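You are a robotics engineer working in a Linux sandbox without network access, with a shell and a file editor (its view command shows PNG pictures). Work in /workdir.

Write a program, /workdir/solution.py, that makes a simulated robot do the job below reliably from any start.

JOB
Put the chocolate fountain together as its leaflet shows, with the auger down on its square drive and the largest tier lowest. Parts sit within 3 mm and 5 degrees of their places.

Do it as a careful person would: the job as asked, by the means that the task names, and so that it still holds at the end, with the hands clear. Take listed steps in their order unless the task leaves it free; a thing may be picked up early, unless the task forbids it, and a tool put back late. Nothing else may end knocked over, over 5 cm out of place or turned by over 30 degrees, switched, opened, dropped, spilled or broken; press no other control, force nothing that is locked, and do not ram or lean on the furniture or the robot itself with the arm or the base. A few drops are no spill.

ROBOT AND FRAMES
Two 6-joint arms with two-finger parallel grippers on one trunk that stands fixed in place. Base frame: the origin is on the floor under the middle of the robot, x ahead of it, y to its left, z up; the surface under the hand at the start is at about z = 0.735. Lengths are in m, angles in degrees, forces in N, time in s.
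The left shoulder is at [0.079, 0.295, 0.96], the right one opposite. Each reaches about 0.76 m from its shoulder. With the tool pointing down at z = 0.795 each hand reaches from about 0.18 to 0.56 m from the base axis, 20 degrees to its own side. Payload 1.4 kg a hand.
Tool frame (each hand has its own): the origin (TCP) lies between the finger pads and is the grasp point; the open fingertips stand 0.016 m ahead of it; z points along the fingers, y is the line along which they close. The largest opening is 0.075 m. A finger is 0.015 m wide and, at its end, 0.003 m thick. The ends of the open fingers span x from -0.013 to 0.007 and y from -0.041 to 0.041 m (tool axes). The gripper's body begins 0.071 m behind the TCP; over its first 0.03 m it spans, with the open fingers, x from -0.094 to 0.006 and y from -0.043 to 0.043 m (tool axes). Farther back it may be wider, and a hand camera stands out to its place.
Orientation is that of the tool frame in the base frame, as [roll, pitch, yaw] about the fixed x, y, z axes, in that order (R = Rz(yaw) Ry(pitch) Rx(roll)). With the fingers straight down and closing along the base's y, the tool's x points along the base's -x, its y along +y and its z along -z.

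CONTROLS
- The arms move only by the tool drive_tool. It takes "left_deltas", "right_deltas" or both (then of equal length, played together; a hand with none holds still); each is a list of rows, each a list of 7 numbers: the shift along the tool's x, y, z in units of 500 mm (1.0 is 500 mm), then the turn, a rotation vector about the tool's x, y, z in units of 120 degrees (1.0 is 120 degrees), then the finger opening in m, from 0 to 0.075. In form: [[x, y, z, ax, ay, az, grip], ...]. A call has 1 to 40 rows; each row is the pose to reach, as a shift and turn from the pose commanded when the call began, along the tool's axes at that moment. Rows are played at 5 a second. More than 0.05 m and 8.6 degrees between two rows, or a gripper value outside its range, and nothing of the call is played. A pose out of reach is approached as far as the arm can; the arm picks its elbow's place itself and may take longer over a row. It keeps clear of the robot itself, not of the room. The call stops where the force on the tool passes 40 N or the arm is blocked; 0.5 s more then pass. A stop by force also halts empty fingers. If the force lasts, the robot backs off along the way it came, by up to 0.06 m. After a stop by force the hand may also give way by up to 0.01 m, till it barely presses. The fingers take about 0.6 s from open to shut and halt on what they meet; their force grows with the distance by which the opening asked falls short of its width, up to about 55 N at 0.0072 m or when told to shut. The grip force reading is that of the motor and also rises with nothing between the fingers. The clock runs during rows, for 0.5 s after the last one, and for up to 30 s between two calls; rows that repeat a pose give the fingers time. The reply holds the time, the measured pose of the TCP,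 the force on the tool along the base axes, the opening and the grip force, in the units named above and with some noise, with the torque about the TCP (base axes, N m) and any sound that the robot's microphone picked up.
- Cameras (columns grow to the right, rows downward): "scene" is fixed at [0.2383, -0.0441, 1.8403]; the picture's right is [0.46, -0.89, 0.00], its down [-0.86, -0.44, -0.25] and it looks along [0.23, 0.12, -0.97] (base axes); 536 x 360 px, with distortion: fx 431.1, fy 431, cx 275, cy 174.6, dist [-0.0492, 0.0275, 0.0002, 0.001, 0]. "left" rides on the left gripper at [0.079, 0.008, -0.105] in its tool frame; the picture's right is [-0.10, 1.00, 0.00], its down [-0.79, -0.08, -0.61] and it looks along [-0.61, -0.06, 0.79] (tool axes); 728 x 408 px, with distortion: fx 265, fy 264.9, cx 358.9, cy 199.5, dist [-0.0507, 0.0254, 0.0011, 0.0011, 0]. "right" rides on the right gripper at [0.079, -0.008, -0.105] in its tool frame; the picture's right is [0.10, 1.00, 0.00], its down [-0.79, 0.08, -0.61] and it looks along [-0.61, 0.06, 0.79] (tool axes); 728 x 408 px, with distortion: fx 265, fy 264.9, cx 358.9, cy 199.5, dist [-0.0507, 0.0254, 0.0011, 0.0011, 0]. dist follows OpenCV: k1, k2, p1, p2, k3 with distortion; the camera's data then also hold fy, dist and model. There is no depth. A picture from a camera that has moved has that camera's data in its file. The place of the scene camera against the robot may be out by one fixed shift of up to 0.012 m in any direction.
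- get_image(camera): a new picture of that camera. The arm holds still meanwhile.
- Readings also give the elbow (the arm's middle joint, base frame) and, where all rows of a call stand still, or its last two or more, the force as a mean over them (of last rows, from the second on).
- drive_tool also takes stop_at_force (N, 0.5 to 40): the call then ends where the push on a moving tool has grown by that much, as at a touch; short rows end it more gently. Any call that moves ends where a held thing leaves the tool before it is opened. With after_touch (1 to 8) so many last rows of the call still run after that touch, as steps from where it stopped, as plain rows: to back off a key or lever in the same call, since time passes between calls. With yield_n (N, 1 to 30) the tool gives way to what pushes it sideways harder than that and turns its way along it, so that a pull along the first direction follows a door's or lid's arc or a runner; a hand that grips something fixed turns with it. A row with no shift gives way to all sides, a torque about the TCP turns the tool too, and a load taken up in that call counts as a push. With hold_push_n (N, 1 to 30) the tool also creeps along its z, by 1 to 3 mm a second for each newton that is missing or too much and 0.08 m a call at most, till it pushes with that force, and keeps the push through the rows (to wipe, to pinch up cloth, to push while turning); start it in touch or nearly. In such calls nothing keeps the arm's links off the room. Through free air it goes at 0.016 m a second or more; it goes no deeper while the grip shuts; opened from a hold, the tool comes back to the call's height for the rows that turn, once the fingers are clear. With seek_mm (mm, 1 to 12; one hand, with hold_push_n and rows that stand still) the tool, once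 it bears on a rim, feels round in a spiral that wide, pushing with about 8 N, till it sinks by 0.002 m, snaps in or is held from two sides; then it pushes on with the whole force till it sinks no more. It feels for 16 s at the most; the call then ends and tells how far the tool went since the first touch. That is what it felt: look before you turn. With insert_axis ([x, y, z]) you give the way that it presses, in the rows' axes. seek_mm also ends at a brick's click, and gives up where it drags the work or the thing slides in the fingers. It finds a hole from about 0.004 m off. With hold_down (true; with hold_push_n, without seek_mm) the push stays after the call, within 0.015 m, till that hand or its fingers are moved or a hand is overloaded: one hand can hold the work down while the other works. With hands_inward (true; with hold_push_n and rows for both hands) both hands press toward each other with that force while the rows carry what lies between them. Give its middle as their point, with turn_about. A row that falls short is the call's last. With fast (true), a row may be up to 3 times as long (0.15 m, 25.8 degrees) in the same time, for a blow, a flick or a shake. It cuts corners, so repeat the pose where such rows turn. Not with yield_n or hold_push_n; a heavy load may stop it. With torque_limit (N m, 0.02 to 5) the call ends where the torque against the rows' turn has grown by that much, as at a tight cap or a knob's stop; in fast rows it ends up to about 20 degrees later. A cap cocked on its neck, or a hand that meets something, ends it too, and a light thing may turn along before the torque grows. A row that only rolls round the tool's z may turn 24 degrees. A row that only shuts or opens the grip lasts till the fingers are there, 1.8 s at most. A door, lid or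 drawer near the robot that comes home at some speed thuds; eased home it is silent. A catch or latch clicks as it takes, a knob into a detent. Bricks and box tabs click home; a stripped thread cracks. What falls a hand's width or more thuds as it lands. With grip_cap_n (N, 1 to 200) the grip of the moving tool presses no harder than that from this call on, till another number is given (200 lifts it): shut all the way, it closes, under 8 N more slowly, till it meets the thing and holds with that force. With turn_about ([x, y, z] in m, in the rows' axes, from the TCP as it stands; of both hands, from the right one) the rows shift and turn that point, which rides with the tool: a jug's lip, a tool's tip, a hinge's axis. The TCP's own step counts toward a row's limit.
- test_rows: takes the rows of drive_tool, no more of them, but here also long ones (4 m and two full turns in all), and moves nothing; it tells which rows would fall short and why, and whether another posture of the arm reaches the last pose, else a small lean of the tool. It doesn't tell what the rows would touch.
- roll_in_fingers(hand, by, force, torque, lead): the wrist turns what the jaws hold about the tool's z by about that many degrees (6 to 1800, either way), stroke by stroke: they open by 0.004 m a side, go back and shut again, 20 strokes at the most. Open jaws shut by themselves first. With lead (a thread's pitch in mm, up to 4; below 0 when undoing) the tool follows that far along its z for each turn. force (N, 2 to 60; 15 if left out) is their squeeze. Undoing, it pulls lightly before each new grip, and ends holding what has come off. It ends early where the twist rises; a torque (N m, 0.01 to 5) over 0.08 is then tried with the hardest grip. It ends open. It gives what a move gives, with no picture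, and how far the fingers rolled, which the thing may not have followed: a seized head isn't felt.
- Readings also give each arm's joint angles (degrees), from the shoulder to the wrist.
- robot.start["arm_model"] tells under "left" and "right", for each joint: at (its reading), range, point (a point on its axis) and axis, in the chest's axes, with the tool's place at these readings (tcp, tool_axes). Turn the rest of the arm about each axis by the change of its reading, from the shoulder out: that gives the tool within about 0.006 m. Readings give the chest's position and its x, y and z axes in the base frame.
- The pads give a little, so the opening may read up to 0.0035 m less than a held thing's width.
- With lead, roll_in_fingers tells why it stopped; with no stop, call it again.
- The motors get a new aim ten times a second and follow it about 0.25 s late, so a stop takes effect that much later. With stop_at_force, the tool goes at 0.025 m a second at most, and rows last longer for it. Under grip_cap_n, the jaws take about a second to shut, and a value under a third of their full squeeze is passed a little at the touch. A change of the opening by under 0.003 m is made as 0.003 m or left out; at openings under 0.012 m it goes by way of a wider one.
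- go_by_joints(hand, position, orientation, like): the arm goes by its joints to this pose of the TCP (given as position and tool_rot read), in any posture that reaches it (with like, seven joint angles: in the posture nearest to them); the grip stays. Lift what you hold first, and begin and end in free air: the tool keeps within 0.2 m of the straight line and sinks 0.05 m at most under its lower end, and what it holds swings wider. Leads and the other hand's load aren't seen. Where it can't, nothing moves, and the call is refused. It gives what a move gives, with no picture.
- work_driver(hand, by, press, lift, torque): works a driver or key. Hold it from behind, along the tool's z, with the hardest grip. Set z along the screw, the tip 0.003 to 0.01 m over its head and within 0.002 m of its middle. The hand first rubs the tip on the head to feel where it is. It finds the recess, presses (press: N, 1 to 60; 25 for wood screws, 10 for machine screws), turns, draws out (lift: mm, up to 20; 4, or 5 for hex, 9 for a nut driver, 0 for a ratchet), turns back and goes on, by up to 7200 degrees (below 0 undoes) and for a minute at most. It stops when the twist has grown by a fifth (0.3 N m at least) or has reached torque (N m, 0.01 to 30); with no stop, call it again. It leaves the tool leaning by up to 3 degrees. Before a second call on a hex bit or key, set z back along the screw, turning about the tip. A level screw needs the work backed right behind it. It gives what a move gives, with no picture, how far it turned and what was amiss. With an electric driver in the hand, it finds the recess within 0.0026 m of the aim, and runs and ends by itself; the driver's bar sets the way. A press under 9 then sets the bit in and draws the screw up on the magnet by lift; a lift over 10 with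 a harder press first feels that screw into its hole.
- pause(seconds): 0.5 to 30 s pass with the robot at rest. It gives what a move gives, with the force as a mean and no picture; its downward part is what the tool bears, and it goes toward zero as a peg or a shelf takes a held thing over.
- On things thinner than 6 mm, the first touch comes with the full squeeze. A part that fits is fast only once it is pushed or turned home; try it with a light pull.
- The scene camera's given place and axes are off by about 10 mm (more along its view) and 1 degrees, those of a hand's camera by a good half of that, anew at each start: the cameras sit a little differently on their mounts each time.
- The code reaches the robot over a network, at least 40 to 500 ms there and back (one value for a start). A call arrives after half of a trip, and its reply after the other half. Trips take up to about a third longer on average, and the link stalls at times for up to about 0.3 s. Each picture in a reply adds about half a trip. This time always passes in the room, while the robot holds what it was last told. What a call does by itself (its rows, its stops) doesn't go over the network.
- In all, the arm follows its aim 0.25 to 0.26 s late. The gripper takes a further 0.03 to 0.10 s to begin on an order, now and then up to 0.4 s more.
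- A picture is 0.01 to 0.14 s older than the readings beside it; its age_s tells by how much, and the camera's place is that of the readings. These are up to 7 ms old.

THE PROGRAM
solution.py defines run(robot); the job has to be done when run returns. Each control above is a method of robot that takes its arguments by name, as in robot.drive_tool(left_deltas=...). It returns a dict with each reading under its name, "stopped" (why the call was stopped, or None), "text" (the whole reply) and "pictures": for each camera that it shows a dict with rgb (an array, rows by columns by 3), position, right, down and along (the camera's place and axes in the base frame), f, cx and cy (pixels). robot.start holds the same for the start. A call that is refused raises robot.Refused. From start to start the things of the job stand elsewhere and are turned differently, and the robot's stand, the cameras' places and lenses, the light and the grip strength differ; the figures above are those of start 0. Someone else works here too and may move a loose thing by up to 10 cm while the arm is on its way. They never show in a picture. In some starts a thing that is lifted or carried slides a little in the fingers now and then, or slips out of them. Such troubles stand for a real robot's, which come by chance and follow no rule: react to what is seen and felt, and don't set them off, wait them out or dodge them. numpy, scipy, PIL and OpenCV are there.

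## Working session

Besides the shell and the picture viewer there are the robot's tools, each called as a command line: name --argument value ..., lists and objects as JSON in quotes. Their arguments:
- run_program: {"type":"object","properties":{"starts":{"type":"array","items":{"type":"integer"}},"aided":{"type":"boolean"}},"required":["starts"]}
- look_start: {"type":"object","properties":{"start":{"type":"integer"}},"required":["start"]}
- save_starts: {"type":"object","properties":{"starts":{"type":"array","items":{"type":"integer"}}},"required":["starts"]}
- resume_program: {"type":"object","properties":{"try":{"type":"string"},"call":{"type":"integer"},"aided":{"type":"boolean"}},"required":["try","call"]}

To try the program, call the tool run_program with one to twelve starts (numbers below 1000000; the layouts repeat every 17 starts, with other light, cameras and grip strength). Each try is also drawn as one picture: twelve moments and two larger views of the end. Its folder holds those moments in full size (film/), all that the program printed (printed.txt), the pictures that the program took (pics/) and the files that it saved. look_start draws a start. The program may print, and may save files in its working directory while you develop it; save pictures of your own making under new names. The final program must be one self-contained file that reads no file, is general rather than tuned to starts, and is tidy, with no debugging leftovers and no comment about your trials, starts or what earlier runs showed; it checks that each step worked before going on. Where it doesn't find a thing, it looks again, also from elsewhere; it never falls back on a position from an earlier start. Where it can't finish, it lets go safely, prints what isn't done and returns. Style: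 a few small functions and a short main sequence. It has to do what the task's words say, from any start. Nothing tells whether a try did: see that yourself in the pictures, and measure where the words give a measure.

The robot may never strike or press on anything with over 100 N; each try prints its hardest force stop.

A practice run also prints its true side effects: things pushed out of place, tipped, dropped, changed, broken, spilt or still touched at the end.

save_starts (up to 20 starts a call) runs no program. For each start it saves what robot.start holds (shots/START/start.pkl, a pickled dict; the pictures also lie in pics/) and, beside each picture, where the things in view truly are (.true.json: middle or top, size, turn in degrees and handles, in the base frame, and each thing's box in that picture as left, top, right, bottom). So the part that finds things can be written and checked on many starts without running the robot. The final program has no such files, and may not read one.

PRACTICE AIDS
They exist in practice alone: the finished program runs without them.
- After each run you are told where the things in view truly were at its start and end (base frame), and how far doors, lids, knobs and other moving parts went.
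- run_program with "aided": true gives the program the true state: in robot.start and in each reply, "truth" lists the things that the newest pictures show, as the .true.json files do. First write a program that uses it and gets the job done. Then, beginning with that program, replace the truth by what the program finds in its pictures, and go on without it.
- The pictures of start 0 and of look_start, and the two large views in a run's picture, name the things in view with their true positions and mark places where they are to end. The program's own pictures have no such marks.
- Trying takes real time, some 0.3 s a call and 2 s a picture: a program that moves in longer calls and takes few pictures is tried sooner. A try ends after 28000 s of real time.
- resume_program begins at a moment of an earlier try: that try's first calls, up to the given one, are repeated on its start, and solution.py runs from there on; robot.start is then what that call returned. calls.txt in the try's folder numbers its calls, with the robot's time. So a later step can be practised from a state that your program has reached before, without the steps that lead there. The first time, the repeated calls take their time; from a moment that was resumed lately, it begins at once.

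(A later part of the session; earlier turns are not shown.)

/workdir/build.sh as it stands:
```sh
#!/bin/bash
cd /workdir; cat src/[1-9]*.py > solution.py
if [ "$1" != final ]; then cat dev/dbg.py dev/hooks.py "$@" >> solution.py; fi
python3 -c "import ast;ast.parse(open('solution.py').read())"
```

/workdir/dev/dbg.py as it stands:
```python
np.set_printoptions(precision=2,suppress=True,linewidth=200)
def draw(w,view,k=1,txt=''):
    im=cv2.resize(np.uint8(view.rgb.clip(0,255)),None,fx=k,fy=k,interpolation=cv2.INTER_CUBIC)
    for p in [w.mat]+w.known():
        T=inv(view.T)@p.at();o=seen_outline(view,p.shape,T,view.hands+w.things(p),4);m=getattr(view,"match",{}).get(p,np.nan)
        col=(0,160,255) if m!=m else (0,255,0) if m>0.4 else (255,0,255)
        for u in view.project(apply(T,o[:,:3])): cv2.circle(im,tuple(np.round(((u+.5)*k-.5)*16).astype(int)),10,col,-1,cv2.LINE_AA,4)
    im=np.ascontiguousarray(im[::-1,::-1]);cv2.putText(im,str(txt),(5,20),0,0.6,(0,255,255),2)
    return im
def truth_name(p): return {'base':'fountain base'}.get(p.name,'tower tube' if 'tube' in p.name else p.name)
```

run_program --starts '[134,135,136,137,138,139,140,141,142,143,144,145]'

```text
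start 134: the program ran to its end; ended at 862 s after 466 calls; force stops 0; side effects: none; picture: runs/022_start134/film.png
truly, at the start (base frame, m): fountain base middle [0.485, -0.025, 0.787], turned -90.0 degrees; tower tube middle [0.46, 0.093, 0.777], turned -46.0 degrees; basin middle [0.552, 0.301, 0.763], turned -93.0 degrees; tower tube middle [0.288, 0.035, 0.777], turned 69.0 degrees; auger middle [0.515, 0.1, 0.833], turned -90.0 degrees; medium tier middle [0.333, -0.248, 0.763], turned 127.0 degrees; large tier middle [0.563, -0.34, 0.763], turned 91.0 degrees; tower tube middle [0.296, 0.182, 0.777], turned -126.0 degrees; crown middle [0.49, -0.177, 0.759], turned -79.0 degrees; small tier middle [0.352, -0.081, 0.763], turned -92.0 degrees; fountain board middle [0.425, -0.025, 0.753], turned -90.0 degrees
truly, at the end (base frame, m): fountain base middle [0.485, -0.025, 0.787], turned -90.0 degrees; tower tube middle [0.485, -0.023, 0.949], turned -40.0 degrees; basin middle [0.484, -0.025, 0.813], turned -163.0 degrees; auger middle [0.485, -0.025, 0.895], turned -90.0 degrees; medium tier middle [0.484, -0.024, 0.903], turned 83.0 degrees; large tier middle [0.485, -0.025, 0.853], turned 80.0 degrees; crown middle [0.486, -0.022, 0.981], turned -70.0 degrees; small tier middle [0.485, -0.023, 0.953], turned -103.0 degrees
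basin: it slipped out of the fingers
The fountain is complete.

start 135: the program ran to its end; ended at 883 s after 471 calls; force stops 0; side effects: none; picture: runs/022_start135/film.png
truly, at the start (base frame, m): fountain base middle [0.491, -0.133, 0.787], turned -178.0 degrees; tower tube middle [0.205, 0.318, 0.756], turned 176.0 degrees; basin middle [0.527, 0.224, 0.763], turned -38.0 degrees; tower tube middle [0.355, -0.191, 0.777], turned 18.0 degrees; auger middle [0.515, 0.0, 0.833], turned -90.0 degrees; medium tier middle [0.347, -0.324, 0.763], turned -155.0 degrees; large tier middle [0.517, -0.382, 0.763], turned 102.0 degrees; tower tube middle [0.468, 0.023, 0.777], turned 174.0 degrees; crown middle [0.52, -0.265, 0.759], turned -90.0 degrees; small tier middle [0.365, -0.52, 0.76], turned 120.0 degrees; fountain board middle [0.425, -0.125, 0.753], turned -90.0 degrees; fountain leaflet middle [0.726, -0.146, 0.868], turned -87.0 degrees
truly, at the end (base frame, m): fountain base middle [0.491, -0.133, 0.787], turned -178.0 degrees; tower tube middle [0.491, -0.132, 0.949], turned -83.0 degrees; basin middle [0.49, -0.133, 0.813], turned -98.0 degrees; medium tier middle [0.49, -0.133, 0.903], turned -63.0 degrees; large tier middle [0.491, -0.132, 0.853], turned 60.0 degrees; crown middle [0.492, -0.133, 0.981], turned -113.0 degrees; small tier middle [0.491, -0.132, 0.953], turned -168.0 degrees
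small tier: it slipped out of the fingers
The fountain is complete.

start 136: the program ran to its end; ended at 726 s after 394 calls; force stops 0; side effects: none; picture: runs/022_start136/film.png
truly, at the start (base frame, m): fountain base middle [0.53, 0.081, 0.787], turned -91.0 degrees; tower tube middle [0.489, 0.283, 0.777], turned -163.0 degrees; basin middle [0.571, 0.432, 0.763], turned 11.0 degrees; tower tube middle [0.564, 0.289, 0.777], turned 94.0 degrees; auger middle [0.562, 0.205, 0.833], turned -91.0 degrees; medium tier middle [0.363, 0.029, 0.763], turned 93.0 degrees; large tier middle [0.563, -0.281, 0.763], turned 157.0 degrees; tower tube middle [0.416, 0.204, 0.777], turned -156.0 degrees; crown middle [0.399, -0.199, 0.759], turned -15.0 degrees; small tier middle [0.374, -0.295, 0.763], turned 19.0 degrees; fountain board middle [0.47, 0.082, 0.753], turned -91.0 degrees
truly, at the end (base frame, m): fountain base middle [0.53, 0.081, 0.787], turned -91.0 degrees; tower tube middle [0.53, 0.081, 0.949], turned 172.0 degrees; basin middle [0.53, 0.081, 0.813], turned -69.0 degrees; medium tier middle [0.53, 0.081, 0.903], turned 130.0 degrees; large tier middle [0.53, 0.081, 0.853], turned 163.0 degrees; tower tube middle [0.53, 0.081, 0.899], turned -160.0 degrees; crown middle [0.53, 0.081, 0.981], turned 34.0 degrees; small tier middle [0.53, 0.081, 0.953], turned 8.0 degrees
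The fountain is complete.

start 137: the program ran to its end; ended at 882 s after 493 calls; force stops 0; side effects: none; picture: runs/022_start137/film.png
truly, at the start (base frame, m): fountain base middle [0.433, 0.007, 0.787], turned -89.0 degrees; tower tube middle [0.257, 0.284, 0.777], turned 150.0 degrees; basin middle [0.433, 0.378, 0.763], turned -82.0 degrees; tower tube middle [0.296, 0.148, 0.777], turned 5.0 degrees; auger middle [0.462, 0.132, 0.833], turned -89.0 degrees; medium tier middle [0.307, -0.147, 0.763], turned -21.0 degrees; large tier middle [0.535, -0.308, 0.763], turned 70.0 degrees; tower tube middle [0.45, 0.239, 0.777], turned 173.0 degrees; crown middle [0.437, -0.134, 0.759], turned 166.0 degrees; small tier middle [0.391, -0.29, 0.763], turned -104.0 degrees; fountain board middle [0.373, 0.006, 0.753], turned -89.0 degrees; fountain leaflet middle [0.699, 0.061, 0.868], turned -102.0 degrees
truly, at the end (base frame, m): fountain base middle [0.433, 0.007, 0.787], turned -89.0 degrees; tower tube middle [0.432, 0.007, 0.899], turned -171.0 degrees; basin middle [0.433, 0.007, 0.813], turned -157.0 degrees; medium tier middle [0.433, 0.007, 0.903], turned -74.0 degrees; large tier middle [0.432, 0.008, 0.853], turned 77.0 degrees; tower tube middle [0.432, 0.007, 0.949], turned 144.0 degrees; crown middle [0.433, 0.007, 0.981], turned 178.0 degrees; small tier middle [0.433, 0.007, 0.953], turned -62.0 degrees
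large tier: it slipped out of the fingers
medium tier: it slipped out of the fingers
small tier: it slipped out of the fingers
The fountain is complete.

start 138: the program ran to its end; ended at 740 s after 414 calls; force stops 0; side effects: none; picture: runs/022_start138/film.png
truly, at the start (base frame, m): fountain base middle [0.386, 0.03, 0.787], turned -90.0 degrees; tower tube middle [0.222, 0.17, 0.777], turned 77.0 degrees; basin middle [0.387, 0.305, 0.763], turned -90.0 degrees; tower tube middle [0.193, 0.051, 0.777], turned -19.0 degrees; auger middle [0.416, 0.155, 0.833], turned -90.0 degrees; medium tier middle [0.289, -0.156, 0.763], turned -91.0 degrees; large tier middle [0.399, -0.308, 0.763], turned -18.0 degrees; tower tube middle [0.34, 0.146, 0.777], turned 142.0 degrees; crown middle [0.39, -0.163, 0.759], turned -15.0 degrees; small tier middle [0.259, -0.27, 0.763], turned -90.0 degrees; fountain board middle [0.326, 0.03, 0.753], turned -90.0 degrees; fountain leaflet middle [0.622, 0.017, 0.868], turned -85.0 degrees
truly, at the end (base frame, m): fountain base middle [0.386, 0.03, 0.787], turned -90.0 degrees; tower tube middle [0.386, 0.03, 0.949], turned 140.0 degrees; basin middle [0.386, 0.03, 0.813], turned -150.0 degrees; medium tier middle [0.386, 0.03, 0.903], turned -141.0 degrees; large tier middle [0.385, 0.029, 0.853], turned -2.0 degrees; tower tube middle [0.386, 0.03, 0.899], turned 178.0 degrees; crown middle [0.386, 0.031, 0.981], turned 17.0 degrees; small tier middle [0.386, 0.031, 0.953], turned -119.0 degrees
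The fountain is complete.

start 139: the program ran to its end; ended at 856 s after 435 calls; force stops 0; side effects: none; picture: runs/022_start139/film.png
truly, at the start (base frame, m): fountain base middle [0.385, 0.025, 0.787], turned -90.0 degrees; tower tube middle [0.428, 0.211, 0.777], turned -169.0 degrees; basin middle [0.435, 0.369, 0.763], turned 135.0 degrees; tower tube middle [0.261, 0.471, 0.755], turned -12.0 degrees; auger middle [0.415, 0.15, 0.833], turned -90.0 degrees; medium tier middle [0.275, -0.145, 0.763], turned -90.0 degrees; large tier middle [0.435, -0.274, 0.763], turned 89.0 degrees; tower tube middle [0.347, 0.144, 0.777], turned 56.0 degrees; crown middle [0.255, 0.032, 0.759], turned -128.0 degrees; small tier middle [0.253, -0.295, 0.763], turned -54.0 degrees; fountain board middle [0.325, 0.025, 0.753], turned -90.0 degrees; fountain leaflet middle [0.641, -0.033, 0.868], turned -83.0 degrees
truly, at the end (base frame, m): fountain base middle [0.385, 0.025, 0.787], turned -90.0 degrees; tower tube middle [0.385, 0.025, 0.949], turned 179.0 degrees; basin middle [0.385, 0.026, 0.813], turned 68.0 degrees; tower tube middle [0.386, 0.025, 0.899], turned -128.0 degrees; auger middle [0.385, 0.025, 0.895], turned -91.0 degrees; medium tier middle [0.386, 0.026, 0.903], turned -138.0 degrees; large tier middle [0.386, 0.026, 0.853], turned 112.0 degrees; crown middle [0.385, 0.025, 0.981], turned -66.0 degrees; small tier middle [0.385, 0.025, 0.953], turned -13.0 degrees
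The fountain is complete.

start 140: the program ran to its end; ended at 1009 s after 518 calls; force stops 0; side effects: none; picture: runs/022_start140/film.png
truly, at the start (base frame, m): fountain base middle [0.358, 0.018, 0.787], turned 176.0 degrees; tower tube middle [0.234, 0.336, 0.777], turned -16.0 degrees; basin middle [0.372, 0.354, 0.763], turned -79.0 degrees; tower tube middle [0.413, 0.193, 0.777], turned -22.0 degrees; auger middle [0.409, 0.131, 0.833], turned -90.0 degrees; medium tier middle [0.267, -0.163, 0.763], turned -90.0 degrees; large tier middle [0.396, -0.269, 0.763], turned -90.0 degrees; tower tube middle [0.192, 0.199, 0.777], turned -157.0 degrees; crown middle [0.393, -0.145, 0.759], turned 95.0 degrees; small tier middle [0.254, -0.354, 0.763], turned -157.0 degrees; fountain board middle [0.318, 0.006, 0.753], turned -90.0 degrees; fountain leaflet middle [0.642, -0.083, 0.868], turned -103.0 degrees
truly, at the end (base frame, m): fountain base middle [0.358, 0.018, 0.787], turned 176.0 degrees; basin middle [0.359, 0.019, 0.813], turned 161.0 degrees; tower tube middle [0.359, 0.019, 0.949], turned -18.0 degrees; medium tier middle [0.359, 0.019, 0.903], turned -139.0 degrees; large tier middle [0.359, 0.019, 0.853], turned -85.0 degrees; crown middle [0.358, 0.018, 0.981], turned 132.0 degrees; small tier middle [0.358, 0.019, 0.953], turned -13.0 degrees
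basin: it slipped out of the fingers
basin: it slipped out of the fingers
medium tier: it slipped out of the fingers
The fountain is complete.

start 141: the program ran to its end; ended at 835 s after 388 calls; force stops 0; side effects: none; picture: runs/022_start141/film.png
truly, at the start (base frame, m): fountain base middle [0.435, -0.125, 0.787], turned -90.0 degrees; tower tube middle [0.308, 0.016, 0.777], turned 119.0 degrees; basin middle [0.446, 0.183, 0.763], turned -7.0 degrees; tower tube middle [0.261, -0.093, 0.777], turned -40.0 degrees; auger middle [0.465, 0.0, 0.833], turned -90.0 degrees; medium tier middle [0.325, -0.295, 0.763], turned -90.0 degrees; large tier middle [0.528, -0.467, 0.76], turned 77.0 degrees; tower tube middle [0.238, 0.046, 0.777], turned 92.0 degrees; crown middle [0.28, -0.179, 0.759], turned 55.0 degrees; small tier middle [0.31, -0.425, 0.763], turned -90.0 degrees; fountain board middle [0.375, -0.125, 0.753], turned -90.0 degrees; fountain leaflet middle [0.679, -0.087, 0.868], turned -87.0 degrees
truly, at the end (base frame, m): fountain base middle [0.435, -0.125, 0.787], turned -90.0 degrees; basin middle [0.435, -0.124, 0.813], turned -46.0 degrees; auger middle [0.435, -0.125, 0.895], turned -90.0 degrees; medium tier middle [0.434, -0.125, 0.903], turned -141.0 degrees; large tier middle [0.433, -0.125, 0.853], turned 131.0 degrees; tower tube middle [0.434, -0.125, 0.949], turned 21.0 degrees; crown middle [0.435, -0.125, 0.981], turned -15.0 degrees; small tier middle [0.435, -0.124, 0.953], turned 20.0 degrees
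The fountain is complete.

start 142: the program ran to its end; ended at 964 s after 467 calls; force stops 0; side effects: none; picture: runs/022_start142/film.png
truly, at the start (base frame, m): fountain base middle [0.406, 0.012, 0.787], turned -170.0 degrees; tower tube middle [0.381, 0.342, 0.777], turned -11.0 degrees; basin middle [0.535, 0.25, 0.763], turned -90.0 degrees; tower tube middle [0.39, 0.212, 0.777], turned -90.0 degrees; auger middle [0.565, 0.1, 0.833], turned -90.0 degrees; medium tier middle [0.411, -0.183, 0.763], turned 162.0 degrees; large tier middle [0.558, -0.363, 0.763], turned -147.0 degrees; tower tube middle [0.36, 0.135, 0.777], turned -73.0 degrees; crown middle [0.539, -0.137, 0.759], turned 170.0 degrees; small tier middle [0.41, -0.325, 0.763], turned -90.0 degrees; fountain board middle [0.475, -0.025, 0.753], turned -90.0 degrees
truly, at the end (base frame, m): fountain base middle [0.406, 0.012, 0.787], turned -170.0 degrees; basin middle [0.406, 0.013, 0.813], turned -140.0 degrees; tower tube middle [0.406, 0.013, 0.949], turned -111.0 degrees; medium tier middle [0.405, 0.013, 0.903], turned -168.0 degrees; large tier middle [0.405, 0.012, 0.853], turned -134.0 degrees; tower tube middle [0.405, 0.012, 0.899], turned -38.0 degrees; crown middle [0.406, 0.013, 0.981], turned -155.0 degrees; small tier middle [0.406, 0.013, 0.953], turned -44.0 degrees
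large tier: it slipped out of the fingers
The fountain is complete.

start 143: the program ran to its end; ended at 768 s after 398 calls; force stops 0; side effects: none; picture: runs/022_start143/film.png
truly, at the start (base frame, m): fountain base middle [0.385, 0.025, 0.787], turned -90.0 degrees; tower tube middle [0.263, 0.027, 0.777], turned -159.0 degrees; basin middle [0.385, 0.3, 0.763], turned -90.0 degrees; tower tube middle [0.226, 0.097, 0.777], turned 78.0 degrees; auger middle [0.415, 0.15, 0.833], turned -90.0 degrees; medium tier middle [0.275, -0.145, 0.763], turned -90.0 degrees; large tier middle [0.403, -0.267, 0.763], turned -90.0 degrees; tower tube middle [0.234, 0.381, 0.777], turned 31.0 degrees; crown middle [0.391, -0.12, 0.759], turned 23.0 degrees; small tier middle [0.26, -0.323, 0.763], turned 130.0 degrees; fountain board middle [0.325, 0.025, 0.753], turned -90.0 degrees; fountain leaflet middle [0.645, 0.09, 0.868], turned -89.0 degrees
truly, at the end (base frame, m): fountain base middle [0.385, 0.025, 0.787], turned -90.0 degrees; tower tube middle [0.386, 0.025, 0.899], turned -142.0 degrees; basin middle [0.386, 0.025, 0.813], turned -126.0 degrees; medium tier middle [0.386, 0.026, 0.903], turned -136.0 degrees; large tier middle [0.386, 0.025, 0.853], turned -76.0 degrees; tower tube middle [0.385, 0.026, 0.949], turned -112.0 degrees; crown middle [0.385, 0.026, 0.981], turned 35.0 degrees; small tier middle [0.386, 0.026, 0.953], turned -99.0 degrees
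The fountain is complete.

start 144: the program ran to its end; ended at 764 s after 419 calls; force stops 0; side effects: none; picture: runs/022_start144/film.png
truly, at the start (base frame, m): fountain base middle [0.535, 0.025, 0.787], turned -90.0 degrees; tower tube middle [0.367, 0.263, 0.777], turned -46.0 degrees; basin middle [0.533, 0.352, 0.763], turned -88.0 degrees; tower tube middle [0.457, 0.184, 0.777], turned -72.0 degrees; auger middle [0.565, 0.15, 0.833], turned -90.0 degrees; medium tier middle [0.393, -0.093, 0.763], turned -88.0 degrees; large tier middle [0.618, -0.305, 0.763], turned -169.0 degrees; tower tube middle [0.373, 0.348, 0.777], turned 178.0 degrees; crown middle [0.518, -0.108, 0.759], turned -166.0 degrees; small tier middle [0.434, -0.303, 0.763], turned -14.0 degrees; fountain board middle [0.475, 0.025, 0.753], turned -90.0 degrees
truly, at the end (base frame, m): fountain base middle [0.535, 0.025, 0.787], turned -90.0 degrees; basin middle [0.535, 0.026, 0.813], turned -165.0 degrees; tower tube middle [0.534, 0.025, 0.899], turned -87.0 degrees; auger middle [0.535, 0.025, 0.895], turned -90.0 degrees; medium tier middle [0.535, 0.025, 0.903], turned -60.0 degrees; large tier middle [0.534, 0.025, 0.853], turned -161.0 degrees; tower tube middle [0.535, 0.025, 0.949], turned 75.0 degrees; crown middle [0.536, 0.025, 0.981], turned -163.0 degrees; small tier middle [0.535, 0.025, 0.953], turned 29.0 degrees
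basin: it slipped out of the fingers
The fountain is complete.

start 145: the program ran to its end; ended at 730 s after 388 calls; force stops 0; side effects: none; picture: runs/022_start145/film.png
truly, at the start (base frame, m): fountain base middle [0.381, -0.086, 0.787], turned -90.0 degrees; tower tube middle [0.232, 0.277, 0.777], turned -124.0 degrees; basin middle [0.425, 0.276, 0.763], turned -116.0 degrees; tower tube middle [0.197, 0.092, 0.777], turned -146.0 degrees; auger middle [0.412, 0.039, 0.833], turned -90.0 degrees; medium tier middle [0.27, -0.255, 0.763], turned -90.0 degrees; large tier middle [0.4, -0.361, 0.763], turned -90.0 degrees; tower tube middle [0.234, 0.02, 0.777], turned 146.0 degrees; crown middle [0.44, -0.208, 0.759], turned -84.0 degrees; small tier middle [0.272, -0.4, 0.763], turned -99.0 degrees; fountain board middle [0.321, -0.085, 0.753], turned -90.0 degrees; fountain leaflet middle [0.636, -0.107, 0.868], turned -84.0 degrees
truly, at the end (base frame, m): fountain base middle [0.381, -0.086, 0.787], turned -90.0 degrees; tower tube middle [0.381, -0.086, 0.949], turned 169.0 degrees; basin middle [0.381, -0.086, 0.813], turned -166.0 degrees; tower tube middle [0.381, -0.086, 0.899], turned 100.0 degrees; medium tier middle [0.381, -0.086, 0.903], turned -124.0 degrees; large tier middle [0.381, -0.086, 0.853], turned -113.0 degrees; tower tube middle [0.381, -0.086, 0.849], turned 87.0 degrees; crown middle [0.381, -0.085, 0.981], turned -109.0 degrees; small tier middle [0.381, -0.086, 0.953], turned 36.0 degrees
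The fountain is complete.
```

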